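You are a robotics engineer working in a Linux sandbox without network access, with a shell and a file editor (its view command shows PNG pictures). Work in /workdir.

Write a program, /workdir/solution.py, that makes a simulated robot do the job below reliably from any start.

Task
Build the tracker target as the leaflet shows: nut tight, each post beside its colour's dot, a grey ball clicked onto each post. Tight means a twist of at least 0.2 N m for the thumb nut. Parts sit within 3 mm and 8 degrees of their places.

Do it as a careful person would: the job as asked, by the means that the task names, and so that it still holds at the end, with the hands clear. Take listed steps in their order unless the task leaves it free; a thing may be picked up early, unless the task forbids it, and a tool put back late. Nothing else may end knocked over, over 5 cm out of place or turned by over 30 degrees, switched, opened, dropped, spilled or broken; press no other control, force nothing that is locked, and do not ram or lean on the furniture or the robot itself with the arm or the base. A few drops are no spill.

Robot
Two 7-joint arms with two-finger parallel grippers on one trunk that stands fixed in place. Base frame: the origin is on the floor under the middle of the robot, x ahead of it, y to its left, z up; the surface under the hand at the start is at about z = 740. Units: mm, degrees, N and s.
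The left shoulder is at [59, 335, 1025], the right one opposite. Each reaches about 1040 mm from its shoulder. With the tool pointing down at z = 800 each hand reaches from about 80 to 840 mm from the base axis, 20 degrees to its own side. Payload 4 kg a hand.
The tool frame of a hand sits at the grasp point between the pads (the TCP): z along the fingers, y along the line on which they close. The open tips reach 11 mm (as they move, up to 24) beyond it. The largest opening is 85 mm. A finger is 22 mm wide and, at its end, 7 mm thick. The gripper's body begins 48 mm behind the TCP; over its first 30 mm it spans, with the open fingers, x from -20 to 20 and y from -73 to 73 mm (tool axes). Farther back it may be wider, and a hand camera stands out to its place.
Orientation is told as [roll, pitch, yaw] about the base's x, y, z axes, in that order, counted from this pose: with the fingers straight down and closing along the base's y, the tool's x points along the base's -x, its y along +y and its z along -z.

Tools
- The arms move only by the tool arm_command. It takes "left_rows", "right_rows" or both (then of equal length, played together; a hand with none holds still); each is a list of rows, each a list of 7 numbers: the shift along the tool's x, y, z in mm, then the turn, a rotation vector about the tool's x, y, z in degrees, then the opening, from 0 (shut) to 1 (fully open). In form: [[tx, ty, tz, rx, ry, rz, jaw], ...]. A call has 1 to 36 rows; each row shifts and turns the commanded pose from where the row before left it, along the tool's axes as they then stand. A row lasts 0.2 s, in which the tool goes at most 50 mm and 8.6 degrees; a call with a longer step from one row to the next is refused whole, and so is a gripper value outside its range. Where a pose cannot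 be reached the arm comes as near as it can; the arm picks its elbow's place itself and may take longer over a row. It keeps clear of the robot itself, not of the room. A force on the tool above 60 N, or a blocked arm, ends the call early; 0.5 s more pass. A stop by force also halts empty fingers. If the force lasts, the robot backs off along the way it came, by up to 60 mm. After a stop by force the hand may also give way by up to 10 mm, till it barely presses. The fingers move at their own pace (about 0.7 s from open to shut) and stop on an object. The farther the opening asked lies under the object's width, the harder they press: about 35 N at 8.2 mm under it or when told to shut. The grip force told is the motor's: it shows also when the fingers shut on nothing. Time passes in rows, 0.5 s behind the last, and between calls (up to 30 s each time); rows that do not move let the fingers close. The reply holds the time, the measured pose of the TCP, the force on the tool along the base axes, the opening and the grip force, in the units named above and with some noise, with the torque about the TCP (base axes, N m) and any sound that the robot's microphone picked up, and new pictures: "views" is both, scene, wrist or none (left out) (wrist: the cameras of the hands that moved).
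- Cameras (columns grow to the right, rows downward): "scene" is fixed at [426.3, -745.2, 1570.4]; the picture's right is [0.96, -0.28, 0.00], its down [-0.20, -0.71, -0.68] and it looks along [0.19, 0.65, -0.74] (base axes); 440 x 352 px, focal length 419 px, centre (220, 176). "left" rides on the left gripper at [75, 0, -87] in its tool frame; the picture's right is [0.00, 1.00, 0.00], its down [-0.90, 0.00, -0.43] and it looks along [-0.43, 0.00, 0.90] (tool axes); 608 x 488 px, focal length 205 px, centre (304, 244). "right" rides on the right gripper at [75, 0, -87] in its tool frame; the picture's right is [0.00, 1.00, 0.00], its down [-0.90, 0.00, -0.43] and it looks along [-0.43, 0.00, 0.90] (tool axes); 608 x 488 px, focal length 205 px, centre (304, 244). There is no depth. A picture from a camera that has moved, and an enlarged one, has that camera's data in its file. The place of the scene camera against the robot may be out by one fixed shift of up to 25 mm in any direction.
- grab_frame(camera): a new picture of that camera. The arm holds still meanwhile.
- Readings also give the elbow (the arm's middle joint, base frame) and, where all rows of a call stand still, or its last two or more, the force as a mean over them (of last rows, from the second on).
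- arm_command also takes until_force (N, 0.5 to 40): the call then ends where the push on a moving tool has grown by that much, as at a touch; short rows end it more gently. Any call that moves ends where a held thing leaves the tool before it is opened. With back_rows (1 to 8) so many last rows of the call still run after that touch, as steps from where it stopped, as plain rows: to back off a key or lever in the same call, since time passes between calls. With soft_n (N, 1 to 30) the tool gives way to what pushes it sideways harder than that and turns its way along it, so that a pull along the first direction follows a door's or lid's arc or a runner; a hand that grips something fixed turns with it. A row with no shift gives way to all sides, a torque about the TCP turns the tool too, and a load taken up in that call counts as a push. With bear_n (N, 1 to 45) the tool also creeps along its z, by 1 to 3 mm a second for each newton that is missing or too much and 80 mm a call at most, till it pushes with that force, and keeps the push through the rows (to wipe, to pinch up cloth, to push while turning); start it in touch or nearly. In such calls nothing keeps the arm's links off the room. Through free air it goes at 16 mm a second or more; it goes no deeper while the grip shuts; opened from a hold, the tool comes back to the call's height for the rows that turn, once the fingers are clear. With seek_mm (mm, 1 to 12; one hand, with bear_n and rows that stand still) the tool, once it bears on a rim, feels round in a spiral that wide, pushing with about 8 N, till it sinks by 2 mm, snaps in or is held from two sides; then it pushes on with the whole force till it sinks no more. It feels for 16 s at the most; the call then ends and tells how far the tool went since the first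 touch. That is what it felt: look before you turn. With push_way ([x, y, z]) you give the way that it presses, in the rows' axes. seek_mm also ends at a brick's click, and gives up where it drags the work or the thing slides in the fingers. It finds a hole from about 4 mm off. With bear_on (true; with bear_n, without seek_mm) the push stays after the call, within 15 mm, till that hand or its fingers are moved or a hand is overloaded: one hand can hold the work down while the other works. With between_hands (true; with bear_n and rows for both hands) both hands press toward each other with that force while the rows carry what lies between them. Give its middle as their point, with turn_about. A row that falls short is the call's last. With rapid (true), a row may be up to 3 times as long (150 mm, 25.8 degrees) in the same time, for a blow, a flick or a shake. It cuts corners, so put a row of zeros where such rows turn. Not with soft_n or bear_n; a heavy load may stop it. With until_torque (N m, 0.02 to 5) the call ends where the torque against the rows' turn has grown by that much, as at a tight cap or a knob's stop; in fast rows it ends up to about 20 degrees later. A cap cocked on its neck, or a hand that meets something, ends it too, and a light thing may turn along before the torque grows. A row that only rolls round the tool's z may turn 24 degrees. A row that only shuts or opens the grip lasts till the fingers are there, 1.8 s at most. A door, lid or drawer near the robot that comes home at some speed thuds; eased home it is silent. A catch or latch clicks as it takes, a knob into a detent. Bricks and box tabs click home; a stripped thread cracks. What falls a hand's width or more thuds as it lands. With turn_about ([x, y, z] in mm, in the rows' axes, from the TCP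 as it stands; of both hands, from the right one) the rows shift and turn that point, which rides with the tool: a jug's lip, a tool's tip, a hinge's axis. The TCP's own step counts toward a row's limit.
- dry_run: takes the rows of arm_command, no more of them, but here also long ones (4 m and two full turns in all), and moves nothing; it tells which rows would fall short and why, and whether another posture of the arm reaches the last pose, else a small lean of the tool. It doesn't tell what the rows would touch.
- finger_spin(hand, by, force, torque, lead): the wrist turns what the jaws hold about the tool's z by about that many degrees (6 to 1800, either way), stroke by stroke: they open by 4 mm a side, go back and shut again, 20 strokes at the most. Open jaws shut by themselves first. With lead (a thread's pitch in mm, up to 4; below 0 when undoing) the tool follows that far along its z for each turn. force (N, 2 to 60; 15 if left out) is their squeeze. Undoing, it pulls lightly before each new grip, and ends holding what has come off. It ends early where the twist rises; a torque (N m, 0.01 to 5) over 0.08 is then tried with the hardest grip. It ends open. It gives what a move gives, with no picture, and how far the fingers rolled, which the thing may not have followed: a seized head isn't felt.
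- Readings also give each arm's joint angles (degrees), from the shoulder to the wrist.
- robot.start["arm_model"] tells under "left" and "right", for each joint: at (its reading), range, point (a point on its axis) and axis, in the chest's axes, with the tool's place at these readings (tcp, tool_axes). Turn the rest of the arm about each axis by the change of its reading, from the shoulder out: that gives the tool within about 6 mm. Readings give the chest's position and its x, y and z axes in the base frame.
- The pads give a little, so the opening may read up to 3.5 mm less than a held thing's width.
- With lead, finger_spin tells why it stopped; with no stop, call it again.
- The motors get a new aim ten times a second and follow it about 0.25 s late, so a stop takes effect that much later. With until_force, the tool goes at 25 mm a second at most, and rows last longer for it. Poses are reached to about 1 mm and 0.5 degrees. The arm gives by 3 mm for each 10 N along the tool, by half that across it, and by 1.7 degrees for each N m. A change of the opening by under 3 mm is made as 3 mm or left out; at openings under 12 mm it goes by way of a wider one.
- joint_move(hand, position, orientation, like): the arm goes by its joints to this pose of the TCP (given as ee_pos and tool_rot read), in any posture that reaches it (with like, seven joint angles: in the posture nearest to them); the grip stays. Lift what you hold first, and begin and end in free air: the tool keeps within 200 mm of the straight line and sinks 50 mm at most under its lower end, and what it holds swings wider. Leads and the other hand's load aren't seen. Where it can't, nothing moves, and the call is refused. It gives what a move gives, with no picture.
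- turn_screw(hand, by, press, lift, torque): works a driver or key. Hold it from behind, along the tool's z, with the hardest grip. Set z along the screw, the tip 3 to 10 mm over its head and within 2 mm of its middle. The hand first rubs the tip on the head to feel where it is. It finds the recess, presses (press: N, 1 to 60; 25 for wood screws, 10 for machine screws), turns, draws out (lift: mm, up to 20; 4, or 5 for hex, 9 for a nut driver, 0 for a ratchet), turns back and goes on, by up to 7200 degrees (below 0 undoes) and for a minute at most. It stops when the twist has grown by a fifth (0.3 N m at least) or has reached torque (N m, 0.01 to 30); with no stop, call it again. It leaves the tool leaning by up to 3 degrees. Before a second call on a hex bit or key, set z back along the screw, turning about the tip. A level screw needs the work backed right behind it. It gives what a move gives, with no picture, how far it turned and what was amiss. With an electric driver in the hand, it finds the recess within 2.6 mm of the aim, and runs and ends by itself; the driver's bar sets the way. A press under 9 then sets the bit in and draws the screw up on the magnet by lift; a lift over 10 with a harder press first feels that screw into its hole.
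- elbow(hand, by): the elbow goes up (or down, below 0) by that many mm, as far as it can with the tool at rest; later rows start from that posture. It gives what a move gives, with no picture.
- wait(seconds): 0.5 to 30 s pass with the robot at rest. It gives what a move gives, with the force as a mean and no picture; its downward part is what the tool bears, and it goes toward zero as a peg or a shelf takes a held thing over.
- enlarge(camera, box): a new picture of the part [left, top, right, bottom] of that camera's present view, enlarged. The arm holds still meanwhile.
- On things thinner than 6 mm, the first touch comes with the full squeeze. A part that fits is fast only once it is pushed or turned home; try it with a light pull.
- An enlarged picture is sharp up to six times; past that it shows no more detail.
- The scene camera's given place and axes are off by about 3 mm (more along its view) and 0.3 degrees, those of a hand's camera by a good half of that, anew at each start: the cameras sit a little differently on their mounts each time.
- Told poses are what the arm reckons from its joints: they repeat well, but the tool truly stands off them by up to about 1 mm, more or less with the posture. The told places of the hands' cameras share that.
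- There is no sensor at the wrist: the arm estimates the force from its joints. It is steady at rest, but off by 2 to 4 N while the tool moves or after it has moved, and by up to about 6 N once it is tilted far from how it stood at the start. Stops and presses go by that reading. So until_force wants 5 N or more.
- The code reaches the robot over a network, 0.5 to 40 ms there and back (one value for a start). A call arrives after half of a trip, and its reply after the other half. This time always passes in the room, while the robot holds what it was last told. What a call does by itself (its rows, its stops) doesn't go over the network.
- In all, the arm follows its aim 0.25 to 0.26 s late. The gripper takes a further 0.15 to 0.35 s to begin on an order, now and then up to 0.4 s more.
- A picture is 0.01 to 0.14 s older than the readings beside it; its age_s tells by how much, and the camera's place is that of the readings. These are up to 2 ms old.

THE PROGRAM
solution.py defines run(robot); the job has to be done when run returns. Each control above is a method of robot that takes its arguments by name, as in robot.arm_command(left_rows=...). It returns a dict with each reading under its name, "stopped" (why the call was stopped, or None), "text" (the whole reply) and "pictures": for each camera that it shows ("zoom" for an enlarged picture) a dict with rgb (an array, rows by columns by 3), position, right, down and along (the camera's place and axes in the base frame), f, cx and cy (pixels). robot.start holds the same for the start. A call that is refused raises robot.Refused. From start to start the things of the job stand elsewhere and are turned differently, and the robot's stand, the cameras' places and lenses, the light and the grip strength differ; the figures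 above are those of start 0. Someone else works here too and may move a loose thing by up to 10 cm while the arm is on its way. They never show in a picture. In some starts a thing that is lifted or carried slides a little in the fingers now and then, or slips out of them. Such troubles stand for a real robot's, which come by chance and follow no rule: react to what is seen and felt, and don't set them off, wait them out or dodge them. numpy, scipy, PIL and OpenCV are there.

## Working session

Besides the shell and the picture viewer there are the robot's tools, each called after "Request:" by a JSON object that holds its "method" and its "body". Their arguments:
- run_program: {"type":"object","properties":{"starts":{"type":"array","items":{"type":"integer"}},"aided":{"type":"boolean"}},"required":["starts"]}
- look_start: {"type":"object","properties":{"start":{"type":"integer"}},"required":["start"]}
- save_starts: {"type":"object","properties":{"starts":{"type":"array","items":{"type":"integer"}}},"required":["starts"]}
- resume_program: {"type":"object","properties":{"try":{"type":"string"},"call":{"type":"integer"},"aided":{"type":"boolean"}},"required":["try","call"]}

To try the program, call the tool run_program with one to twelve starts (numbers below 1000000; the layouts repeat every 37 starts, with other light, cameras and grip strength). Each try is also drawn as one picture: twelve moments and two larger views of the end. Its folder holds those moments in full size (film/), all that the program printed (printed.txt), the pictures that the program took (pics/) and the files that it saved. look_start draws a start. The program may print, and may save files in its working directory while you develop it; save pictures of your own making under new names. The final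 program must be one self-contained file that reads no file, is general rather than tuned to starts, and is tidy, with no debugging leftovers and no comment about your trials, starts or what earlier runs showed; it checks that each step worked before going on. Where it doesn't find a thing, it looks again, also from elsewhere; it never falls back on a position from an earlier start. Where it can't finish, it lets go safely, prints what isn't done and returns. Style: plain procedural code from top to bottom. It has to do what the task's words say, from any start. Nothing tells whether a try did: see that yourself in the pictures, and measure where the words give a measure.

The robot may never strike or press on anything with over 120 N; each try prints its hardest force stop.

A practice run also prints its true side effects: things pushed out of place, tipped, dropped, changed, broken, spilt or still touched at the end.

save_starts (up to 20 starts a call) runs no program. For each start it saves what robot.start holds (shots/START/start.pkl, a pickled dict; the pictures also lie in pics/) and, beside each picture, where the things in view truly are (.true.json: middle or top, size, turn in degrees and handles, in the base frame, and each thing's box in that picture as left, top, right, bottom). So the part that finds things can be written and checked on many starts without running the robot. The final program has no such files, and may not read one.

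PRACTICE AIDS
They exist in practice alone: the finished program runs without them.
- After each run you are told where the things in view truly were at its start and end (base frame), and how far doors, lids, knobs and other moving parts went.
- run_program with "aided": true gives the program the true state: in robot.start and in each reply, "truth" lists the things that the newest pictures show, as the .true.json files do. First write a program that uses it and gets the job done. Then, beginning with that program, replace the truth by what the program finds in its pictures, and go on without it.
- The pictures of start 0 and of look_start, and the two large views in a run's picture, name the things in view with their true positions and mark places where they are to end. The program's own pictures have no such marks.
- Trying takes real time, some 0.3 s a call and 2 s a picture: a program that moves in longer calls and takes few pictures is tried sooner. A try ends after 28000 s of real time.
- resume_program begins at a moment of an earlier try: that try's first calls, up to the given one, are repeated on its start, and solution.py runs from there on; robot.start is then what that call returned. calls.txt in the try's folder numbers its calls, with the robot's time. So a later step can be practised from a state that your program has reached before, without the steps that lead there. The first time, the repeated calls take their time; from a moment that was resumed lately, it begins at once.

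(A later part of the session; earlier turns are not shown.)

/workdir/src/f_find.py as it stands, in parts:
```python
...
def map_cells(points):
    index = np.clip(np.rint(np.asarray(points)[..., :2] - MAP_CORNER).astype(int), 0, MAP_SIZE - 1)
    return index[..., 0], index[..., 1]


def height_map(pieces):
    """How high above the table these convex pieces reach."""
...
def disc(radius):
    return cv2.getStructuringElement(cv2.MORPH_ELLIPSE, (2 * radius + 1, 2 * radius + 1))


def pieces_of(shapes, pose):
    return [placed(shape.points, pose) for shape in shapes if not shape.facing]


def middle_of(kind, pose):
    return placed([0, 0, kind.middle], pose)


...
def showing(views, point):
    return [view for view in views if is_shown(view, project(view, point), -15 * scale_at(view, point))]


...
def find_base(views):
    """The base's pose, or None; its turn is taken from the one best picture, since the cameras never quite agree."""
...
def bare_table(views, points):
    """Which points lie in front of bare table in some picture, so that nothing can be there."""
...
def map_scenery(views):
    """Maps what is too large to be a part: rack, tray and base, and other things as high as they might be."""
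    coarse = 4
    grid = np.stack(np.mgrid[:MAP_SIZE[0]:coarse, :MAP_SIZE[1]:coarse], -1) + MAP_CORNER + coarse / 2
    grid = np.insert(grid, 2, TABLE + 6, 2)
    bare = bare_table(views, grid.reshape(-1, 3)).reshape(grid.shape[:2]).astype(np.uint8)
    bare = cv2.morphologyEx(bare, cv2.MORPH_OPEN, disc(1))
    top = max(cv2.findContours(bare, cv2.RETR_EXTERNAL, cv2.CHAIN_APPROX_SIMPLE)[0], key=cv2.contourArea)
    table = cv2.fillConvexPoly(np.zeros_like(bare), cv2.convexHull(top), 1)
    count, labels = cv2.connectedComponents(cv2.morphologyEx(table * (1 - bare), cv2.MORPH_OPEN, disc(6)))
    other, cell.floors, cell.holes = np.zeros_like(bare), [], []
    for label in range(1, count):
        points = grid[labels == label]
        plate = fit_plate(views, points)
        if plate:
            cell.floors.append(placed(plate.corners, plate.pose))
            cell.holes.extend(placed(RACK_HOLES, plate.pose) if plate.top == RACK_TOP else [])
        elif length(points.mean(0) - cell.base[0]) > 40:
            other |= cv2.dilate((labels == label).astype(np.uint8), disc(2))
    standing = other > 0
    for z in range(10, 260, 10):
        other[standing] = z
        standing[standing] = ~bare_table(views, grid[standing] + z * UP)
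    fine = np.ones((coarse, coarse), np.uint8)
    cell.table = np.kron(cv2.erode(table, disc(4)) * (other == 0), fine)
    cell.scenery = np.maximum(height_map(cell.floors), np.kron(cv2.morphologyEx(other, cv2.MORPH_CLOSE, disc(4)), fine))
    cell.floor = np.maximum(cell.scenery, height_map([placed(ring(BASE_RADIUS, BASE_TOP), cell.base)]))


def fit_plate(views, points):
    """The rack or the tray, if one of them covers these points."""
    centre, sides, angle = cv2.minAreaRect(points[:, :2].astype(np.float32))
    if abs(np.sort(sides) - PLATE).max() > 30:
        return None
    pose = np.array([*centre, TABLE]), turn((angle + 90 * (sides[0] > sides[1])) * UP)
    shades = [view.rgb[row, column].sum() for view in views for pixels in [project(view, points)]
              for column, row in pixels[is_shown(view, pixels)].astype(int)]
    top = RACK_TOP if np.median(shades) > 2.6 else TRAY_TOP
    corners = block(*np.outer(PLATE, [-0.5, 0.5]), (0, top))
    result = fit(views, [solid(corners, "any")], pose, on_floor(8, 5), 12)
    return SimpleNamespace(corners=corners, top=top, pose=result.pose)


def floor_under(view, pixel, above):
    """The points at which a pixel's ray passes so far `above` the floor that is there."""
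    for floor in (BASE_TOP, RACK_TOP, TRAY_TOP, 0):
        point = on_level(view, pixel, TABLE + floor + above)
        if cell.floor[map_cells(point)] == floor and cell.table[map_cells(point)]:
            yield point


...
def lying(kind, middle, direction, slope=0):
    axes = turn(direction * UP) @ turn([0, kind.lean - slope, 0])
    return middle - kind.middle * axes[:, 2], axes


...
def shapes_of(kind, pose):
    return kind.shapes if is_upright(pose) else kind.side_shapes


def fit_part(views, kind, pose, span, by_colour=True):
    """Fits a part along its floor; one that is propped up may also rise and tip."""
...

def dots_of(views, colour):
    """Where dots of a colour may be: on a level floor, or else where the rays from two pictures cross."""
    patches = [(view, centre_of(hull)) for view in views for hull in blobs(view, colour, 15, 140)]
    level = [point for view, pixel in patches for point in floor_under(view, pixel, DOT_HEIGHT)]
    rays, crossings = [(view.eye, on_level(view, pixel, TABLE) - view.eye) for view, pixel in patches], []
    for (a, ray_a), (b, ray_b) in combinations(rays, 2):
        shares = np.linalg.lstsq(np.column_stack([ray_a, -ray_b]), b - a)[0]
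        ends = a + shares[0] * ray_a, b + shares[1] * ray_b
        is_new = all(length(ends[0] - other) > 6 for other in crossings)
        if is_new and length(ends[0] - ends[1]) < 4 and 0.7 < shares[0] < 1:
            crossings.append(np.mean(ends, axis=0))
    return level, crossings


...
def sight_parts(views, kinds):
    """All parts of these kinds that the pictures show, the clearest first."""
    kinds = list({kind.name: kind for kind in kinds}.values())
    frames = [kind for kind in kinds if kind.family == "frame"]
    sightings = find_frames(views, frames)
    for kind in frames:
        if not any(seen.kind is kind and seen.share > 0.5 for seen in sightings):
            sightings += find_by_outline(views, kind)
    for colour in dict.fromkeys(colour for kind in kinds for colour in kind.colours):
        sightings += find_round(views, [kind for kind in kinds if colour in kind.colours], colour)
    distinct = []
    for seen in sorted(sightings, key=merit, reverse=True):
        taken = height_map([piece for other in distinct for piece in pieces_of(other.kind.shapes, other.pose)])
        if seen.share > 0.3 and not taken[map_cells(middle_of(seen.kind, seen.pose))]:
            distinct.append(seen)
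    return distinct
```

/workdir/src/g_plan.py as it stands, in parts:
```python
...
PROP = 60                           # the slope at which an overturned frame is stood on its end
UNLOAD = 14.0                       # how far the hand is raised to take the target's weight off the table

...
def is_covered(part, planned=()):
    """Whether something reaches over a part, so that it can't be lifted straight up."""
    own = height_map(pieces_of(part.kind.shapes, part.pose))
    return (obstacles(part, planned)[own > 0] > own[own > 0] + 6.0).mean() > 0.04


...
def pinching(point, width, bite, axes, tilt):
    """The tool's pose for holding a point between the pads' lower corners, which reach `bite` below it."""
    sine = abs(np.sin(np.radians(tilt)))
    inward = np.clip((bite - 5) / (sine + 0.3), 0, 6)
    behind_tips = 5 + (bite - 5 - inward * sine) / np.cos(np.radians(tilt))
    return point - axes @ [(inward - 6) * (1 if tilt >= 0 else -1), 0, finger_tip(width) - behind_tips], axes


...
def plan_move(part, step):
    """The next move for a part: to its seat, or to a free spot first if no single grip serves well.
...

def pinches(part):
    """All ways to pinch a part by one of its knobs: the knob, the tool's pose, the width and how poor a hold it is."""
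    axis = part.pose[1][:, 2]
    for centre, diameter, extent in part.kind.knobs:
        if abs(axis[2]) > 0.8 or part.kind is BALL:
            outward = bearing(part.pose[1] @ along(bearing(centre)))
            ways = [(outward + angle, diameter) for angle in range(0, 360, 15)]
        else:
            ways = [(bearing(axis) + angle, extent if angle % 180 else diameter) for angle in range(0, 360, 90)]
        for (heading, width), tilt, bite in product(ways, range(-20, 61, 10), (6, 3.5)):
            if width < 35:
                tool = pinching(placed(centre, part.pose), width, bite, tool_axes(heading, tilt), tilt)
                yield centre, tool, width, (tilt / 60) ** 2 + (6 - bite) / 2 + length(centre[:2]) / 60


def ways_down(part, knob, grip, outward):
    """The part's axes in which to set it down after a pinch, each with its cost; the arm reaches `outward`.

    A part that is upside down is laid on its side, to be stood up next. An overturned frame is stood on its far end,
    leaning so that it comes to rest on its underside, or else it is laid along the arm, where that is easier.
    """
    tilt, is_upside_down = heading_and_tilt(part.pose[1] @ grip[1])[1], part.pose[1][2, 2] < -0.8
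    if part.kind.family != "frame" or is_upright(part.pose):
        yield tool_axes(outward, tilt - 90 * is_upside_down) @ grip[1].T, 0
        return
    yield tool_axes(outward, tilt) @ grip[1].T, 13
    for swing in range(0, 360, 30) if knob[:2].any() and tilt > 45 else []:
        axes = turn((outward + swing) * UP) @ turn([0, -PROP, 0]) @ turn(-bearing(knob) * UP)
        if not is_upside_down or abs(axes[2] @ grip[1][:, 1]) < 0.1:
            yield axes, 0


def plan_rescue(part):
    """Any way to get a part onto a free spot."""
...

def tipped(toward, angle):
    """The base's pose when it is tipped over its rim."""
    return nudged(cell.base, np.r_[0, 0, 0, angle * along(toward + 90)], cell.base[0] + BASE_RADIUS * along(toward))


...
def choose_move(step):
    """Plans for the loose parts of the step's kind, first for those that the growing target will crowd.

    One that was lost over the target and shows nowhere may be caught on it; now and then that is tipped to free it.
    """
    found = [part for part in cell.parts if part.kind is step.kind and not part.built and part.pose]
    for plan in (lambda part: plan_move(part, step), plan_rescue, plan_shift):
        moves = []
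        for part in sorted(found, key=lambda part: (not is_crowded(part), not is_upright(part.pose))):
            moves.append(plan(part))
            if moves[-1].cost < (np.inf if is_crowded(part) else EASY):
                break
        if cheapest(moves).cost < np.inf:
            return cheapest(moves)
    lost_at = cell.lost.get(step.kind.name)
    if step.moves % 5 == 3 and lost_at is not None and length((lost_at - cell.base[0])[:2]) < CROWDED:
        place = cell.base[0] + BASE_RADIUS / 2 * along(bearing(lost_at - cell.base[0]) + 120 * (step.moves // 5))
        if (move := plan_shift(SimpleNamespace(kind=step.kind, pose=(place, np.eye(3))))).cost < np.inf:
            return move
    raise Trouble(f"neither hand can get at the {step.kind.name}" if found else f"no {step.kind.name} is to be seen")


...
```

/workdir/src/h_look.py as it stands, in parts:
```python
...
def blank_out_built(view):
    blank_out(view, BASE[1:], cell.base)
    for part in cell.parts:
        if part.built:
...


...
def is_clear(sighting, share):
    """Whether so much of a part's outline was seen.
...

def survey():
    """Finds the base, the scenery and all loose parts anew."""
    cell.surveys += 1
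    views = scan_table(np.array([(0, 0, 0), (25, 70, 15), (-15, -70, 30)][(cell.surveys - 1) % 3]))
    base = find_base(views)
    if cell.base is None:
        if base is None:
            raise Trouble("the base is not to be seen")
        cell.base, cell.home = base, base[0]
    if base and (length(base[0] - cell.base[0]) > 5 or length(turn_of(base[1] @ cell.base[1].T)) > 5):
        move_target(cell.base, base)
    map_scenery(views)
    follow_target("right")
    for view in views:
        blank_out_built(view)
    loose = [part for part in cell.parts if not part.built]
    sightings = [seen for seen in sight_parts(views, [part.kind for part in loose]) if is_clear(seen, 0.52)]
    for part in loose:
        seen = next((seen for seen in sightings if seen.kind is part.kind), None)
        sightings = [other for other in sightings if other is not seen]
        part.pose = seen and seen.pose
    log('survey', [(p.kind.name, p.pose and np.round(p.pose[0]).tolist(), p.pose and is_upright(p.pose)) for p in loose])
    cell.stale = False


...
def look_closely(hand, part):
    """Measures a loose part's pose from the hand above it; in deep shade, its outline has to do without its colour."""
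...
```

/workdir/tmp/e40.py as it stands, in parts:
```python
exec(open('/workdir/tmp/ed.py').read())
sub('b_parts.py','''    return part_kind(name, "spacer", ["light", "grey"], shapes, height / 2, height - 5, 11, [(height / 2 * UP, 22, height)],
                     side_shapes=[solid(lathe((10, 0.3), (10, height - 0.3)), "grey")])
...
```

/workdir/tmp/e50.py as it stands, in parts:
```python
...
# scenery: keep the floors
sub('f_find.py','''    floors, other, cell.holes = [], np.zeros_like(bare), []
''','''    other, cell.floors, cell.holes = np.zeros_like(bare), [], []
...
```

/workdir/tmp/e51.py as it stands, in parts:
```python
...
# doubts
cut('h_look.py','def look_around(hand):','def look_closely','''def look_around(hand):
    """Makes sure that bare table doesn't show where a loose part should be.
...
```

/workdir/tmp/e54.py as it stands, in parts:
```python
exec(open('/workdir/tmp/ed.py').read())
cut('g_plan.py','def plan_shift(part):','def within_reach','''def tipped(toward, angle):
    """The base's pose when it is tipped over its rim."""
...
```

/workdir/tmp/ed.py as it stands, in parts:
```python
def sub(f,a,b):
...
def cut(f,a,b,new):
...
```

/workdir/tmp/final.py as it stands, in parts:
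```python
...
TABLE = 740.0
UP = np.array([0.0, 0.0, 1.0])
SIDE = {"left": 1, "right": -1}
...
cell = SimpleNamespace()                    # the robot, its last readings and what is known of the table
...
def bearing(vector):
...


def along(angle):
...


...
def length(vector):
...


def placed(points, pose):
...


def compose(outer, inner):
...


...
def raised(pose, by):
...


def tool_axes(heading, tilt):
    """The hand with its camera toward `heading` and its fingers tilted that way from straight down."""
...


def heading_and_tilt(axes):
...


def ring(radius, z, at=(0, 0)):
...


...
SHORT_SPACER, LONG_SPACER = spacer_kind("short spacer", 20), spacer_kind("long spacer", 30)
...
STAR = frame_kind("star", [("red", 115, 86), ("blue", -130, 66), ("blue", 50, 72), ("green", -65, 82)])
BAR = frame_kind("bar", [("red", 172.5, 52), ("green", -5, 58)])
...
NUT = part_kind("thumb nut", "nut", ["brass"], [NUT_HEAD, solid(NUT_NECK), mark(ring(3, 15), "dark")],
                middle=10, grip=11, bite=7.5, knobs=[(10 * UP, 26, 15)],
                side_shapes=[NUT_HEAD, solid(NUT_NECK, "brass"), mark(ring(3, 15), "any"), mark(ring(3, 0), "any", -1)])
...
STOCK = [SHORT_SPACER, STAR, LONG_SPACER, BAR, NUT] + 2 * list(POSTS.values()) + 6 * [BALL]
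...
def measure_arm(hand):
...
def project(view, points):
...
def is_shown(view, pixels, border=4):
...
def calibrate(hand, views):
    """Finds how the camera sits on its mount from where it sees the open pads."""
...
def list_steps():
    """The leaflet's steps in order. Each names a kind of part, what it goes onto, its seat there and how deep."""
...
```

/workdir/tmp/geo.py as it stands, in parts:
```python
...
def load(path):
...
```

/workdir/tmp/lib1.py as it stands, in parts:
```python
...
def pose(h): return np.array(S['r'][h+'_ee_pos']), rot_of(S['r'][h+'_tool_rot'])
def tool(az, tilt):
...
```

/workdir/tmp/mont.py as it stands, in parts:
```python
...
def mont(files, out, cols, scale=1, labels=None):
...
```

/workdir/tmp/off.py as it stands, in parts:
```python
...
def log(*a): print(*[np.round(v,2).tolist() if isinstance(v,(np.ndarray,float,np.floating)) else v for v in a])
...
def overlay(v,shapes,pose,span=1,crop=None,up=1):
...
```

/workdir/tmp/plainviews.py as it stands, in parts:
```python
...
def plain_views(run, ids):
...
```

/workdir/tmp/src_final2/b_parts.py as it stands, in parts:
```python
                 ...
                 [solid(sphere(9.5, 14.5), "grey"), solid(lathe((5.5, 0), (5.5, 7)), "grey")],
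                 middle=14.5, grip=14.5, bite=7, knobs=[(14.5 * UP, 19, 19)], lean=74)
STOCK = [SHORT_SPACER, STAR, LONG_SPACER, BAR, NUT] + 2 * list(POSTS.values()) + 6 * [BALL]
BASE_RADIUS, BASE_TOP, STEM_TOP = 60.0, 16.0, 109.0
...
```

View /workdir/tmp/a.png

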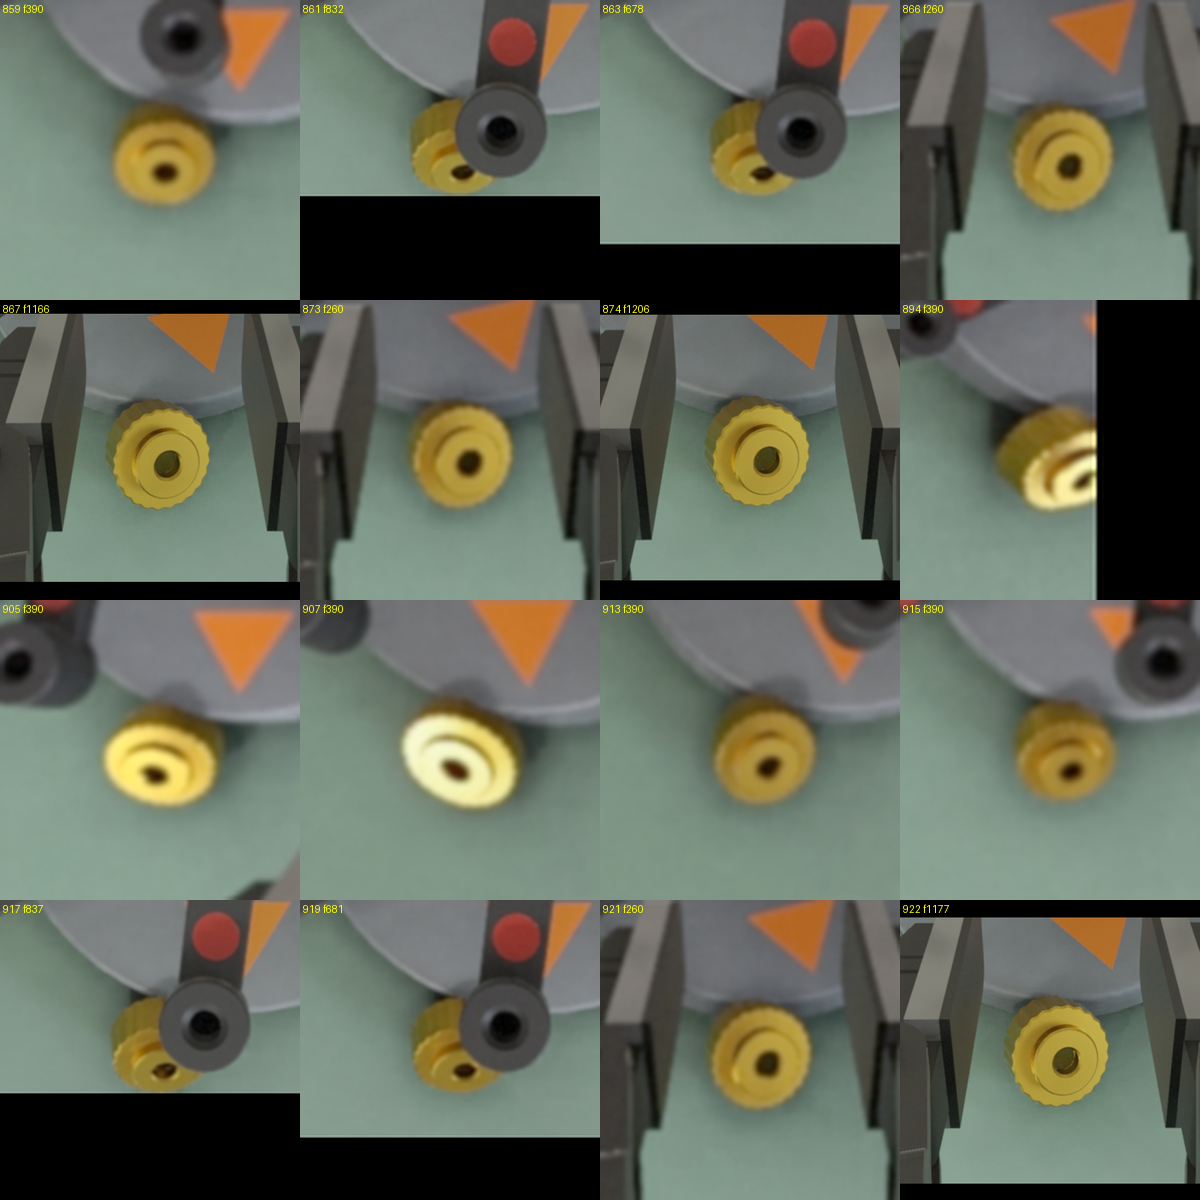

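```bash
cd /workdir; cat tmp/ed.py; cat > tmp/b110.py <<'E'
exec(open('/workdir/tmp/plainviews.py').read())
import time
def DBG(*a): pass
run='056_start110'
ids=sorted(int(os.path.basename(f).split('_')[0]) for f in glob.glob(f'runs/{run}/pics/*_zoom.png'))
def setup(run,ids,base=None):
    V=plain_views(run,ids[:24]); lens={}
    for h in SIDE:
        calibrate(h,[v for v in V if v.focal>500 and v.hand==h]); lens[h]=cell.arms[h].lens
    return lens
def views(run,ids,lens):
    V=plain_views(run,ids)
    for v in V: v.eye=v.eye+v.tool[1]@lens[v.hand]
    st=pickle.load(open('shots/0/start.pkl','rb')); cell.reading=st
    cell.arms={h:measure_arm(h) for h in SIDE}
    return V
if __name__=='__main__':
    lens=setup(run,ids); print(lens)
    V=[v for v in views(run,ids[:24],lens) if v.focal<500]
    cell.base=find_base(V); cell.home=cell.base[0]; map_scenery(V); cell.lost={}
    t=time.time(); S=sight_parts(V,STOCK); print(time.time()-t)
    cell.parts=[SimpleNamespace(kind=s.kind,pose=s.pose,built=False) for s in S if is_clear(s,.52)]
    for s in S: log(s.kind.name,s.share,middle_of(s.kind,s.pose),s.pose[1][2,2])
    i,j=map_cells([732,-310]); print(cell.floor[i-16:i+70:4,j-48:j+49:4])
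    b=min(cell.parts,key=lambda p:length(p.pose[0]-[732,-310,750]))
    print(is_covered(b)); t=time.time(); m=plan_rescue(b); print(m.cost,time.time()-t)
    if m.cost<np.inf: log(m.hand,m.width,heading_and_tilt(b.pose[1]@m.grip[1]),compose(b.pose,m.grip)[0])
E
python tmp/b110.py 2>&1 | cut -c1-160; grep -h "^close" runs/05[0-5]*/log.txt | grep -E "spacer|nut" | awk '{print $3,$4,$NF,$(NF-1)}' | head -50
```

```text
def sub(f,a,b):
    f='/workdir/src/'+f; s=open(f).read(); assert s.count(a)==1,(f,a,s.count(a)); open(f,'w').write(s.replace(a,b))
def cut(f,a,b,new):
    f='/workdir/src/'+f; s=open(f).read(); i=s.index(a); j=s.index(b,i) if b else len(s); open(f,'w').write(s[:i]+new+s[j:])
{'left': array([ 0.08536151, -1.60551597, -1.77798143]), 'right': array([ 0.68236459, -1.48121716, -0.5341547 ])}
base 0.83
22.05444836616516
blue post 0.9 [636.31, 305.31, 776.5] 1.0
blue post 0.9 [581.84, 305.16, 776.5] 1.0
green post 0.88 [636.15, 255.33, 786.5] 1.0
green post 0.87 [636.32, 355.05, 786.5] 1.0
star 0.98 [756.38, 376.04, 748.0] 1.0
ball 0.95 [635.42, -245.15, 762.5] 1.0
red post 0.94 [597.41, 212.61, 762.5] 1.0
red post 0.93 [514.11, 238.69, 762.5] 1.0
ball 0.9 [635.41, -344.93, 762.5] 1.0
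thumb nut 0.9 [711.6, -185.96, 750.0] 1.0
ball 0.88 [524.68, -302.33, 754.5] 1.0
ball 0.88 [439.74, -220.87, 754.5] 1.0
short spacer 0.83 [531.36, 90.33, 750.0] 1.0
long spacer 0.81 [691.17, -111.94, 755.0] 1.0
ball 0.78 [371.09, -330.94, 754.5] 1.0
bar 0.75 [766.99, 76.45, 748.0] 1.0
ball 0.68 [728.04, -308.37, 754.5] 1.0
ball 0.35 [663.93, 25.57, 765.5] 0.28
short spacer 0.34 [666.62, 9.72, 767.0] 0.0
red post 0.4 [580.61, 5.0, 757.98] 0.1
[[  0   0   0   0   0   0   0   0   0   0   0   0   0   0   0   0   0   0
    0   0   0   0   0   0   0]
 [  0   0   0   0   0   0   0   0   0   0   0   0   0   0   0   0   0   0
    0   0   0   0   0   0   0]
 [  0   0   0   0   0   0   0   0   0   0   0   0   0   0  20   0   0   0
    0   0   0   0   0   0   0]
 [  0   0   0   0   0   0   0   0   0   0   0  20  20  20  20  10  10  10
    0   0   0   0   0   0   0]
 [  0   0   0   0   0   0   0   0   0  10  10  20  20  20  30  20  10  10
   10  10   0   0   0   0   0]
 [  0   0   0   0   0   0  10  10  10  10  20  20  20  20 110 110 120 120
   10  10  10   0   0   0   0]
 [  0   0   0  10  10  10  10  10  10  20  20  90 100 100 110 110 120 120
  100  80  10  10   0   0   0]
 [ 10  10  10  10  10  10  70  70  80  80  90  90 100 100 110 110 120 120
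  110  90  60  10  10   0   0]
 [ 30  40  50  50  60  60  60  70  80  80  90  90 100 100 110 110 120 120
  110  90  60  30  10  10   0]
 [ 40  40  50  50  60  60  60  70  70  80  80  90 100 100 110 110 120 120
  110  90  60  40  10  10  10]
 [ 40  40  50  50  50  60  60  70  70  80  80  90 100 100 110 110 120 120
  110  90  70  40  10  10  10]
 [ 40  40  50  50  50  60  60  70  70  80  80  90 100 100 110 110 120 120
  120  90  70  40  20  10  10]
 [ 30  40  40  50  50  60  60  70  70  80  90  90 100 100 110 110 120 120
  120 100  70  50  20  10  10]
 [ 30  40  40  50  50  60  60  70  80  80  90  90 100 100 110 110 120 120
  120 100  70  50  20  10  10]
 [ 30  40  40  50  50  60  60  70  80  80  90  90 100 100 110 110 110 120
  110 100  80  50  30  10  10]
 [ 30  40  40  50  50  60  70  70  80  80  90  90 100 100 110 110 110 110
  110 100  80  60  30  10  10]
 [ 30  40  40  50  60  60  60  70  70  80  90  90 100 100 100 110 110 110
  100 100  80  60  30  10  10]
 [ 30  40  40  50  60  60  60  70  70  80  90  90  90 100 100 100 100 100
  100 100  80  60  40  10  10]
 [ 30  40  50  50  60  60  60  70  70  70  80  90  90  90 100 100 100  90
   90  90  80  60  40  10  10]
 [ 40  40  50  50  60  60  70  70  70  70  80  80  90  90  90  90  90  90
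   90  90  80  70  40  20  10]
 [ 40  40  50  50  60  60  70  70  70  70  80  80  80  90  90  80  80  80
   80  80  80  70  40  20  10]
 [ 40  40  50  50  60  60  70  70  70  70  80  80  80  80  80  80  80  80
   80  70  70  70  50  20  10]]
False
inf 0.22699546813964844
short spacer 0.75] [0.81,
long spacer 0.95] [0.95,
short spacer 0.87] [0.87,
long spacer 0.96] [0.96,
short spacer 0.76] [0.78,
long spacer 0.96] [0.96,
```

```bash
cd /workdir; python - <<'E'
exec(open('tmp/ed.py').read())
sub('f_find.py','''    other, cell.floors, cell.holes = np.zeros_like(bare), [], []
''','''    core, cell.floors, cell.holes = np.zeros_like(bare), [], []
''')
cut('f_find.py','            other |= cv2.dilate(','def fit_plate','''            core[labels == label] = 1
    other = cv2.dilate(core, disc(2))
    standing = other > 0
    for z in range(10, 260, 10):
        other[standing] = z
        standing[standing] = ~bare_table(views, grid[standing] + z * UP)
    other[(other == 10) & (bare > 0)] = 0
    fine = np.ones((coarse, coarse), np.uint8)
    cell.table = np.kron(cv2.erode(table, disc(4)) * (1 - core), fine)
    cell.scenery = np.maximum(height_map(cell.floors), np.kron(cv2.morphologyEx(other, cv2.MORPH_CLOSE, disc(4)), fine))
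    cell.level = height_map([*cell.floors, placed(ring(BASE_RADIUS, BASE_TOP), cell.base)])
    cell.floor = np.maximum(cell.scenery, cell.level)


''')
sub('f_find.py','if cell.floor[map_cells(point)] == floor and','if cell.level[map_cells(point)] == floor and')
sub('h_look.py','''        part.pose = seen and seen.pose
''','''        part.pose = seen and seen.pose
    forget_ghosts([part for part in loose if part.pose])
''')
sub('h_look.py','''def survey():
''','''def forget_ghosts(parts):
    """A part that lies against some other thing was mapped as a bit of that thing; that bit is taken out again."""
    own = cv2.dilate(height_map([piece for part in parts for piece in pieces_of(part.kind.shapes, part.pose)]), disc(6))
    cell.floor = np.where((own > 0) & (cell.floor < own + 15.0), cell.level, cell.floor)


def survey():
''')
sub('b_parts.py','knobs=[(14.5 * UP, 19, 19)], lean=74)','knobs=[(14.5 * UP, 19, 19), (12 * UP, 19, 24.5)], lean=74)')
cut('g_plan.py','def pinches(part):','def ways_down','''def pinches(part):
    """All ways to pinch a part by one of its knobs: the knob, the tool's pose, the width and how poor a hold it is.

    With the hand drawn `back`, the pads reach less far past the part.
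    """
    axis = part.pose[1][:, 2]
    for centre, diameter, extent in part.kind.knobs:
        if abs(axis[2]) > 0.95 or extent == diameter or (abs(axis[2]) > 0.8 and part.kind.family == "frame"):
            outward = bearing(part.pose[1] @ along(bearing(centre)))
            ways = [(outward + angle, diameter) for angle in range(0, 360, 15)]
        else:
            ways = [(bearing(axis) + angle, extent if angle % 180 else diameter)
                    for angle in range(0, 360, 90 if abs(axis[2]) < 0.35 else 180)]
        for (heading, width), tilt, (bite, back) in product(ways, range(-20, 61, 10), BITES):
            if width < 35:
                place, axes = pinching(placed(centre, part.pose), width, bite, tool_axes(heading, tilt), tilt)
                poorness = (tilt / 60) ** 2 + (6 - bite) / 2 + back / 5 + length(centre[:2]) / 60
                yield centre, (place - back * np.sign(tilt) * axes[:, 0], axes), width, poorness


''')
sub('g_plan.py','''UNLOAD = 14.0 ''','''BITES = ((6, 0), (3.5, 0), (3.5, 5), (3.5, 10))     # a pinch's depth, and how far the hand is drawn back
UNLOAD = 14.0 ''')
E
sed -i 's/    for s in S: log(s.kind.name,s.share/    forget_ghosts(cell.parts)\n    for s in [s for s in S if s.kind is BALL]: log(s.kind.name,s.share/; s/print(cell.floor\[i-16:i+70:4,j-48:j+49:4\])/print(cell.floor[i-16:i+25:4,j-32:j+33:4])/' tmp/b110.py; python tmp/b110.py 2>&1 | cut -c1-160
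```

```text
{'left': array([ 0.08536151, -1.60551597, -1.77798143]), 'right': array([ 0.68236459, -1.48121716, -0.5341547 ])}
base 0.83
21.541651725769043
ball 0.95 [635.42, -245.15, 762.5] 1.0
ball 0.9 [635.41, -344.93, 762.5] 1.0
ball 0.88 [524.68, -302.33, 754.5] 1.0
ball 0.88 [439.74, -220.87, 754.5] 1.0
ball 0.89 [729.59, -307.29, 749.5] 0.28
ball 0.78 [371.09, -330.94, 754.5] 1.0
ball 0.35 [663.93, 25.57, 765.5] 0.28
[[  0   0   0   0   0   0   0   0   0   0   0   0   0   0   0   0   0]
 [  0   0   0   0   0   0   0   0   0   0   0   0   0   0   0   0   0]
 [  0   0   0   0   0   0   0   0   0   0   0   0   0   0   0   0   0]
 [  0   0   0   0   0   0   0   0   0   0   0   0   0   0   0   0   0]
 [  0   0   0   0   0   0   0   0   0   0   0   0   0   0   0   0   0]
 [  0   0   0   0   0   0   0   0   0   0 110 110 120 120   0   0   0]
 [  0   0   0   0   0   0   0  90 100 100 110 110 120 120 100  80   0]
 [  0  10  70  70  80  80  90  90 100 100 110 110 120 120 110  90  60]
 [ 60  60  60  70  80  80  90  90 100 100 110 110 120 120 110  90  60]
 [ 60  60  60  70  70  80  80  90 100 100 110 110 120 120 110  90  60]
 [ 50  60  60  70  70  80  80  90 100 100 110 110 120 120 110  90  70]]
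False
inf 0.25441527366638184
```

```bash
cd /workdir; python - <<'E'
exec(open('tmp/ed.py').read())
sub('h_look.py','''    forget_ghosts([part for part in loose if part.pose])
''','')
cut('h_look.py','def forget_ghosts','def survey','')
sub('g_plan.py','''def tipped(toward, angle):
''','''def plan_squeeze(part):
    """The same for a part that lies against some other thing, and so was mapped with it: that map is trimmed."""
    cell.floor = np.maximum(cv2.erode(cell.scenery, disc(5)), cell.level)
    return plan_rescue(part)


def tipped(toward, angle):
''')
sub('g_plan.py','plan_rescue, plan_shift):','plan_rescue, plan_squeeze, plan_shift):')
E
sed -i 's/    forget_ghosts(cell.parts)//; s/m=plan_rescue(b); print/print(plan_rescue(b).cost); m=plan_squeeze(b); print(cell.floor[i-16:i+25:2,j-32:j+33:4]); print/' tmp/b110.py; python tmp/b110.py 2>&1 | cut -c1-160 | tail -26
```

```text
 [ 50  60  60  70  70  80  80  90 100 100 110 110 120 120 110  90  70]]
True
inf
[[  0   0   0   0   0   0   0   0   0   0   0   0   0   0   0   0   0]
 [  0   0   0   0   0   0   0   0   0   0   0   0   0   0   0   0   0]
 [  0   0   0   0   0   0   0   0   0   0   0   0   0   0   0   0   0]
 [  0   0   0   0   0   0   0   0   0   0   0   0   0   0   0   0   0]
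 [  0   0   0   0   0   0   0   0   0   0   0   0   0   0   0   0   0]
 [  0   0   0   0   0   0   0   0   0   0   0   0   0   0   0   0   0]
 [  0   0   0   0   0   0   0   0   0   0   0   0   0   0   0   0   0]
 [  0   0   0   0   0   0   0   0   0   0   0   0   0   0   0   0   0]
 [  0   0   0   0   0   0   0   0   0   0  10   0   0   0   0   0   0]
 [  0   0   0   0   0   0   0   0  20  20  10   0   0   0   0   0   0]
 [  0   0   0   0   0   0   0  10  20  20  20  10   0   0   0   0   0]
 [  0   0   0   0   0   0  10  10  20  20  20  10   0   0   0   0   0]
 [  0   0   0   0   0   0  10  20  20  20  20  20  10   0   0   0   0]
 [  0   0   0   0   0   0  10  20  20  20  20 110 110   0   0   0   0]
 [  0   0   0   0   0  10  20  20  20  20 100 110 110 100   0   0   0]
 [  0   0   0   0   0  10  20  20  90 100 100 110 110 100  80   0   0]
 [  0   0   0   0  10  20  20  80  90 100 100 110 110 110  90  60   0]
 [  0   0  10  60  70  70  80  80  90 100 100 110 110 110  90  60   0]
 [  0  10  60  60  70  70  80  80  90 100 100 110 110 110  90  60  30]
 [ 50  50  60  60  70  70  80  80  90 100 100 110 110 110  90  60  30]
 [ 50  50  60  60  70  70  80  80  90 100 100 110 110 110  90  60  40]]
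4.663247204322804 0.6282446384429932
right 24.5 (np.float64(13.128130020808939), np.float64(50.00000000000002)) [714.95, -313.17, 763.2]
```

```bash
cd /workdir; cat tmp/slip2.py; ls tmp/*.py | tr '\n' ' '; grep -l "resum" tmp/*.py; python - <<'E'
import json,glob,os
import numpy as np
L=open('runs/056_start111/calls.txt').read().split('\n')
print([l for l in L if l and 850<float(l.split()[1])<1040][::6])
E
ls runs/056_start111/film
```

```text
# dev: drop frames near the stem
SALT = 3
SLIP = [None]; DROPPED = {}; RNG = []
_hover, _play = hover_near, play
def hover_near(hand, step, seat):
    if not RNG: RNG.append(np.random.default_rng(int(abs(cell.robot.start['left_ee_pos'][0]) * 10) + SALT))
    DROPPED[id(step)] = DROPPED.get(id(step), 0) + 1
    if DROPPED[id(step)] <= {'bar': 3, 'star': 1}.get(step.kind.name, 0): SLIP[0] = RNG[0].uniform(15, 130)
    _hover(hand, step, seat)
def play(hand, poses, *a, **k):
    if SLIP[0] is None or len(poses) < 3: return _play(hand, poses, *a, **k)
    arm = cell.arms[hand]; d, SLIP[0] = SLIP[0], None
    cum = np.cumsum([length(q[0] - p[0]) for p, q in zip([arm.aim] + poses, poses)])
    n = int(np.searchsorted(cum, max(cum[-1] - d - 40, 0)))
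    if n: _play(hand, poses[:n], rest=0)
    log('SLIP', arm.load.kind.name, load_pose(hand)[0], 'base', cell.base[0], round(d), round(cum[-1]))
    arm.opening = arm.load.kind.width + 8
    _play(hand, poses[n:n + 3], rest=3)
    _play(hand, [raised(arm.aim, 30)], rest=1)
    set_opening(hand, 0)
    return dict(stopped=None)
MOST_MOVES = 14
_list_steps = list_steps
def list_steps(): return _list_steps()[:4]
tmp/a110.py tmp/a111.py tmp/armmodel.py tmp/b110.py tmp/bundle.py tmp/cfg.py tmp/devlog.py tmp/dims.py tmp/drop1.py tmp/drop2.py tmp/drop3.py tmp/drop4.py tmp/drop5.py tmp/drop_lib.py tmp/e1.py tmp/e28.py tmp/e29.py tmp/e30.py tmp/e31.py tmp/e32.py tmp/e33.py tmp/e34.py tmp/e40.py tmp/e41.py tmp/e42.py tmp/e43.py tmp/e50.py tmp/e51.py tmp/e52.py tmp/e53.py tmp/e54.py tmp/ed.py tmp/final.py tmp/flip.py tmp/geo.py tmp/grid.py tmp/lib0.py tmp/lib1.py tmp/mont.py tmp/nat.py tmp/off.py tmp/plainviews.py tmp/post.py tmp/r1.py tmp/r2.py tmp/r3.py tmp/r4.py tmp/r5.py tmp/resume_lib.py tmp/slides.py tmp/slip.py tmp/slip2.py tmp/sol_012.py tmp/sol_025.py tmp/sol_032.py tmp/sol_043.py tmp/sol_final1.py tmp/sol_final2.py tmp/stop1.py tmp/surv.py tmp/t.py tmp/t1.py tmp/t2.py tmp/t_balls.py tmp/t_d.py tmp/t_d2.py tmp/t_d3.py tmp/t_drop.py tmp/t_endon.py tmp/t_endon2.py tmp/t_endon3.py tmp/t_g.py tmp/t_grip.py tmp/t_hem.py tmp/t_hem2.py tmp/t_hold.py tmp/t_hold2.py tmp/t_hold3.py tmp/t_mc.py tmp/t_mc2.py tmp/t_mem.py tmp/t_over.py tmp/t_over2.py tmp/t_plan.py tmp/t_resurvey.py tmp/t_search.py tmp/t_spots.py tmp/t_stats.py tmp/t_survey.py tmp/t_survey2.py tmp/t_up.py tmp/tr.py tmp/truth.py tmp/v31.py tmp/v31b.py tmp/x1.py tmp/r1.py
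tmp/resume_lib.py
['378 853.4 s arm_command', '384 864.6 s arm_command', '390 879.4 s arm_command', '396 891.4 s arm_command', '402 903.5 s arm_command', '408 931.1 s arm_command', '414 955.0 s arm_command', '420 967.6 s enlarge', '426 979.8 s enlarge', '432 992.1 s enlarge', '438 1010.0 s enlarge', '444 1021.7 s enlarge', '450 1034.4 s enlarge']
00_0s.png
01_72s.png
02_126s.png
03_215s.png
04_308s.png
05_511s.png
06_712s.png
07_1038s.png
08_1218s.png
09_1507s.png
10_1774s.png
11_2152s.png
```

```bash
cd /workdir; cat tmp/resume_lib.py tmp/r1.py; cat > tmp/b111.py <<'E'
exec(open('/workdir/tmp/b110.py').read().split("if __name__")[0])
run='056_start111'
ids=sorted(int(os.path.basename(f).split('_')[0]) for f in glob.glob(f'runs/{run}/pics/*_zoom.png'))
lens=setup(run,ids)
A=views(run,ids[-75:],lens)
P=np.array([655,-75,754.])
W=[v for v in A if 380<v.focal<400][-18:]
cell.base=find_base(W); cell.home=cell.base[0]; map_scenery(W); cell.lost={}
cell.parts=[]; z=BASE_TOP
for k in (SHORT_SPACER,STAR,LONG_SPACER,BAR):
    cell.parts.append(SimpleNamespace(kind=k,pose=compose(cell.base,(z*UP,np.eye(3))),built=True)); z+=k.height
for v in A: blank_out_built(v)
t=time.time(); S=sight_parts(W,[NUT]); print(time.time()-t)
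for s in S: log(s.kind.name,s.share,middle_of(s.kind,s.pose),s.pose[1][:,2],s.pose[1][2,1])
nut=SimpleNamespace(kind=NUT,pose=S[0].pose,built=False); cell.parts.append(nut)
ims=[overlay(v,shapes_of(NUT,nut.pose),nut.pose,1,300,3) for v in showing(W,P)][:4]
step=list_steps()[4]; step.moves=1; step.onto.part=cell.parts[3]
for plan in (lambda p:plan_move(p,step),plan_rescue):
    m=plan(nut); log('plan',m.cost)
    if m.cost<np.inf: log(m.aim,m.hand,m.width,heading_and_tilt(nut.pose[1]@m.grip[1]),m.goal[1][:,2],heading_and_tilt(m.goal[1]@m.grip[1]))
for v in A:
    if v.focal>1100 and is_shown(v,project(v,P)):
        cell.arms[v.hand].load=None
        snap_around=lambda *a: v
        p=SimpleNamespace(kind=NUT,pose=nut.pose)
        try: look_closely(v.hand,p); log('   ->',middle_of(NUT,p.pose),p.pose[1][:,2])
        except Trouble as e: print(e)
        ims.append(overlay(v,shapes_of(NUT,p.pose),p.pose,1,300,1))
mont(ims,'tmp/a.png',4,1,list(range(len(ims))))
E
python tmp/b111.py 2>&1 | cut -c1-200
```

```text
class Proxy:
    def __init__(self, robot):
        self.r = robot; self.start = dict(robot.start); self.start.setdefault('arm_model', ARM_MODEL)
        self.start['pictures'] = {h: robot.grab_frame(camera=h)['pictures'][h] for h in SIDE}
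        self.start.update({k: v for k, v in robot.wait(seconds=0.5).items() if k != 'pictures'})
    def __getattr__(self, n): return getattr(self.r, n)
def resume(robot, built):
    cell.robot = Proxy(robot); cell.reading = cell.robot.start
    cell.arms = {hand: measure_arm(hand) for hand in SIDE}
    cell.parts = [SimpleNamespace(kind=kind, pose=None, built=False) for kind in STOCK]
    cell.base, cell.floor, cell.surveys, cell.stale = None, None, 0, True
    steps = list_steps()
    for hand in SIDE:
        p, a = tool_pose(hand); play(hand, [(np.array([*p[:2], max(p[2], 1000)]), a)]); swing_to(hand, rest_pose(hand))
    cell.base = BASE0; cell.home = BASE0[0]
    for i in built:
        s = steps[i]; s.part = next(p for p in cell.parts if p.kind is s.kind and not p.built); s.part.pose = seat_of(s); s.part.built = True
    return steps

ARM_MODEL = {'left': {'at': [-6.37, 30.68, -42.63, 77.97, 20.65, 79.12, 144.09], 'range': [[-175.0, 175.0], [-126.0, 126.0], [-175.0, 175.0], [2.0, 145.0], [-175.0, 175.0], [-117.0, 117.0], [-175.0, 175.0]], 'point': [[60.0, 330.0, -128.4], [59.4, 335.3, 0.0], [165.4, 353.6, 180.9], [268.9, 360.4, 364.1], [431.3, 235.0, 327.1], [515.3, 173.6, 307.2], [515.4, 173.5, 139.7]], 'axis': [[0.0, 0.0, -1.0], [-0.111, 0.9938, 0.0], [0.5071, 0.0567, 0.86], [0.4971, 0.7959, -0.3456], [0.7943, -0.5777, -0.188], [0.5883, 0.8086, 0.0008], [0.0011, 0.0002, -1.0]], 'slides': [False, False, False, False, False, False, False], 'tcp': [515.6, 173.5, -2.3], 'tool_axes': [[-1.0, 0.0022, -0.0011], [0.0022, 1.0, 0.0002], [0.0011, 0.0002, -1.0]]}, 'right': {'at': [-4.89, 18.72, -42.42, 83.09, 12.59, 83.01, 142.48], 'range': [[-175.0, 175.0], [-126.0, 126.0], [-175.0, 175.0], [2.0, 145.0], [-175.0, 175.0], [-117.0, 117.0], [-175.0, 175.0]], 'point': [[60.0,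 -330.0, -128.4], [59.5, -335.4, 0.0], [126.3, -347.5, 199.2], [189.9, -348.2, 399.9], [350.3, -217.1, 376.0], [433.6, -152.9, 363.1], [433.5, -152.7, 195.7]], 'axis': [[0.0, 0.0, 1.0], [0.0853, 0.9964, 0.0], [-0.3199, 0.0274, -0.9471], [-0.5735, 0.79, 0.2165], [-0.7872, -0.6047, 0.1213], [-0.6092, 0.793, 0.0002], [-0.0002, -0.0004, 1.0]], 'slides': [False, False, False, False, False, False, False], 'tcp': [433.6, -152.7, 53.6], 'tool_axes': [[-1.0, -0.0001, -0.0002], [-0.0001, 1.0, 0.0004], [0.0002, 0.0004, -1.0]]}}

class Proxy:
    def __init__(self, robot):
        self.r = robot; self.start = dict(robot.start); self.start.setdefault('arm_model', ARM_MODEL)
        self.start['pictures'] = {h: robot.grab_frame(camera=h)['pictures'][h] for h in SIDE}
        self.start.update({k: v for k, v in robot.wait(seconds=0.5).items() if k != 'pictures'})
    def __getattr__(self, n): return getattr(self.r, n)
def resume(robot, built):
    cell.robot = Proxy(robot); cell.reading = cell.robot.start
    cell.arms = {hand: measure_arm(hand) for hand in SIDE}
    cell.parts = [SimpleNamespace(kind=kind, pose=None, built=False) for kind in STOCK]
    cell.base, cell.floor, cell.surveys, cell.stale = None, None, 0, True
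    steps = list_steps()
    for hand in SIDE:
        p, a = tool_pose(hand); play(hand, [(np.array([*p[:2], max(p[2], 1000)]), a)]); swing_to(hand, rest_pose(hand))
    cell.base = BASE0; cell.home = BASE0[0]
    for i in built:
        s = steps[i]; s.part = next(p for p in cell.parts if p.kind is s.kind and not p.built); s.part.pose = seat_of(s); s.part.built = True
    return steps
BASE0 = (np.array([625., 5, 740]), turn(6 * UP))
def run(robot):
    steps = resume(robot, range(4))
    survey()
    for k in range(3):
        m = choose_move(steps[4]); log('PLAN', m.aim, m.hand, m.cost)
        if m.aim != 'shift': break
        hand = m.hand
        log(*heading_and_tilt(cell.base[1] @ m.grip[1]), m.path[-1][0], len(m.path))
        reach_over(hand, compose(cell.base, m.grip), m.width, PLAY); close_on(hand, compose(cell.base, m.grip), m.width, 'target')
        for i in range(0, len(m.path), 2):
            play(hand, [compose(p, m.grip) for p in m.path[i:i + 2]], 6)
            t = robot.grab_frame(camera='scene')['truth']
            log('T', i, cell.reading[hand + '_wrist_torque'], [(x['name'][:5], x['centre'], x['tilt']) for x in t if 'nut' in x['name'] or 'star' in x['name']])
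        move_target(cell.base, m.path[-1]); let_go(hand); survey()
base 0.76
2.5524489879608154
thumb nut 0.73 [655.31, -76.75, 750.0] [0.0, 0.0, 1.0] 0.0
plan inf
plan 2.7
rescue left 26 (np.float64(-30.000000000000014), np.float64(59.999999999999986)) [0.0, -0.0, 1.0] (np.float64(-45.23277988601805), np.float64(59.999999999999986))
close 760 thumb nut [656.35, -75.83, 740.0] [1.04, 0.91, 0.0] True [0.39, 0.39]
plain 0.43
the thumb nut is not where it was seen
close 808 thumb nut [656.58, -75.74, 740.0] [1.27, 1.01, 0.0] True [0.4, 0.4]
   -> [656.76, -75.75, 750.0] [0.0, 0.0, 1.0]
close 816 thumb nut [656.9, -75.05, 755.0] [1.59, 1.69, 15.0] False [0.4, 0.52]
   -> [656.72, -75.12, 745.0] [0.0, -0.0, -1.0]
close 819 thumb nut [657.07, -74.79, 755.0] [1.76, 1.96, 15.0] False [0.4, 0.46]
   -> [657.04, -74.87, 745.0] [0.0, -0.0, -1.0]
close 867 thumb nut [656.23, -76.15, 740.0] [0.92, 0.59, 0.0] True [0.43, 0.42]
   -> [656.3, -76.01, 750.0] [0.0, 0.0, 1.0]
close 874 thumb nut [658.09, -77.3, 755.0] [2.78, -0.55, 15.0] False [0.38, 0.45]
plain 0.38
the thumb nut is not where it was seen
close 922 thumb nut [657.95, -76.66, 755.0] [2.64, 0.09, 15.0] False [0.36, 0.42]
plain 0.36
the thumb nut is not where it was seen
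```

```bash
cd /workdir; python - <<'E'
exec(open('tmp/ed.py').read())
sub('f_find.py','''def dots_of(views, colour):
''','''def find_propped(views, seen):
    """Sightings of a part that fits poorly on the level, as it may lean against a rim beside it."""
    kind, middle = seen.kind, middle_of(seen.kind, seen.pose)
    floors = cell.floor[map_cells(middle + ring(20, 0))]
    if seen.share > 0.85 or floors.min() == floors.max():
        return []
    sightings = []
    for direction, slope in product(range(0, 360, 45), (25, -25, 50, -50)):
        pose = lying(kind, middle, direction, slope)
        lowest = np.vstack(pieces_of(kind.shapes, pose))[:, 2].min()
        sightings.append(fit_part(views, kind, raised(pose, TABLE + floors.min() - lowest), 5))
    return [fit_part(views, kind, max(sightings, key=merit).pose, 3)]


def dots_of(views, colour):
''')
sub('f_find.py','''    distinct = []
''','''    for kind in [kind for kind in kinds if kind.family in ("spacer", "nut")]:
        for seen in sorted((seen for seen in sightings if seen.kind is kind), key=merit)[-1:]:
            sightings += find_propped(views, seen)
    distinct = []
''')
E
python tmp/b111.py 2>&1 | cut -c1-200
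```

```text
base 0.76
3.9295217990875244
thumb nut 0.73 [655.31, -76.75, 750.0] [0.0, 0.0, 1.0] 0.0
plan inf
plan 2.7
rescue left 26 (np.float64(-30.000000000000014), np.float64(59.999999999999986)) [0.0, -0.0, 1.0] (np.float64(-45.23277988601805), np.float64(59.999999999999986))
close 760 thumb nut [650.74, -77.64, 759.58] [-4.57, -0.89, 19.58] False [0.39, 0.89]
   -> [656.16, -76.21, 751.3] [0.54, 0.14, -0.83]
close 808 thumb nut [651.07, -77.54, 759.27] [-4.24, -0.79, 19.27] False [0.4, 0.9]
   -> [656.51, -76.17, 750.9] [0.54, 0.14, -0.83]
close 816 thumb nut [650.64, -74.84, 758.98] [-4.67, 1.91, 18.98] False [0.4, 0.9]
   -> [656.21, -73.78, 750.71] [0.55, 0.12, -0.82]
close 819 thumb nut [650.71, -75.31, 759.2] [-4.6, 1.43, 19.2] False [0.4, 0.84]
   -> [656.15, -73.98, 751.08] [0.55, 0.14, -0.83]
close 867 thumb nut [650.54, -77.58, 760.21] [-4.77, -0.83, 20.21] False [0.43, 0.83]
   -> [655.98, -76.33, 751.81] [0.54, 0.13, -0.83]
close 874 thumb nut [651.06, -77.43, 761.4] [-4.25, -0.69, 21.4] False [0.38, 0.86]
   -> [656.54, -76.28, 753.18] [0.55, 0.12, -0.83]
close 922 thumb nut [650.95, -76.85, 761.25] [-4.36, -0.1, 21.25] False [0.36, 0.83]
   -> [656.63, -76.09, 753.1] [0.57, 0.08, -0.82]
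```

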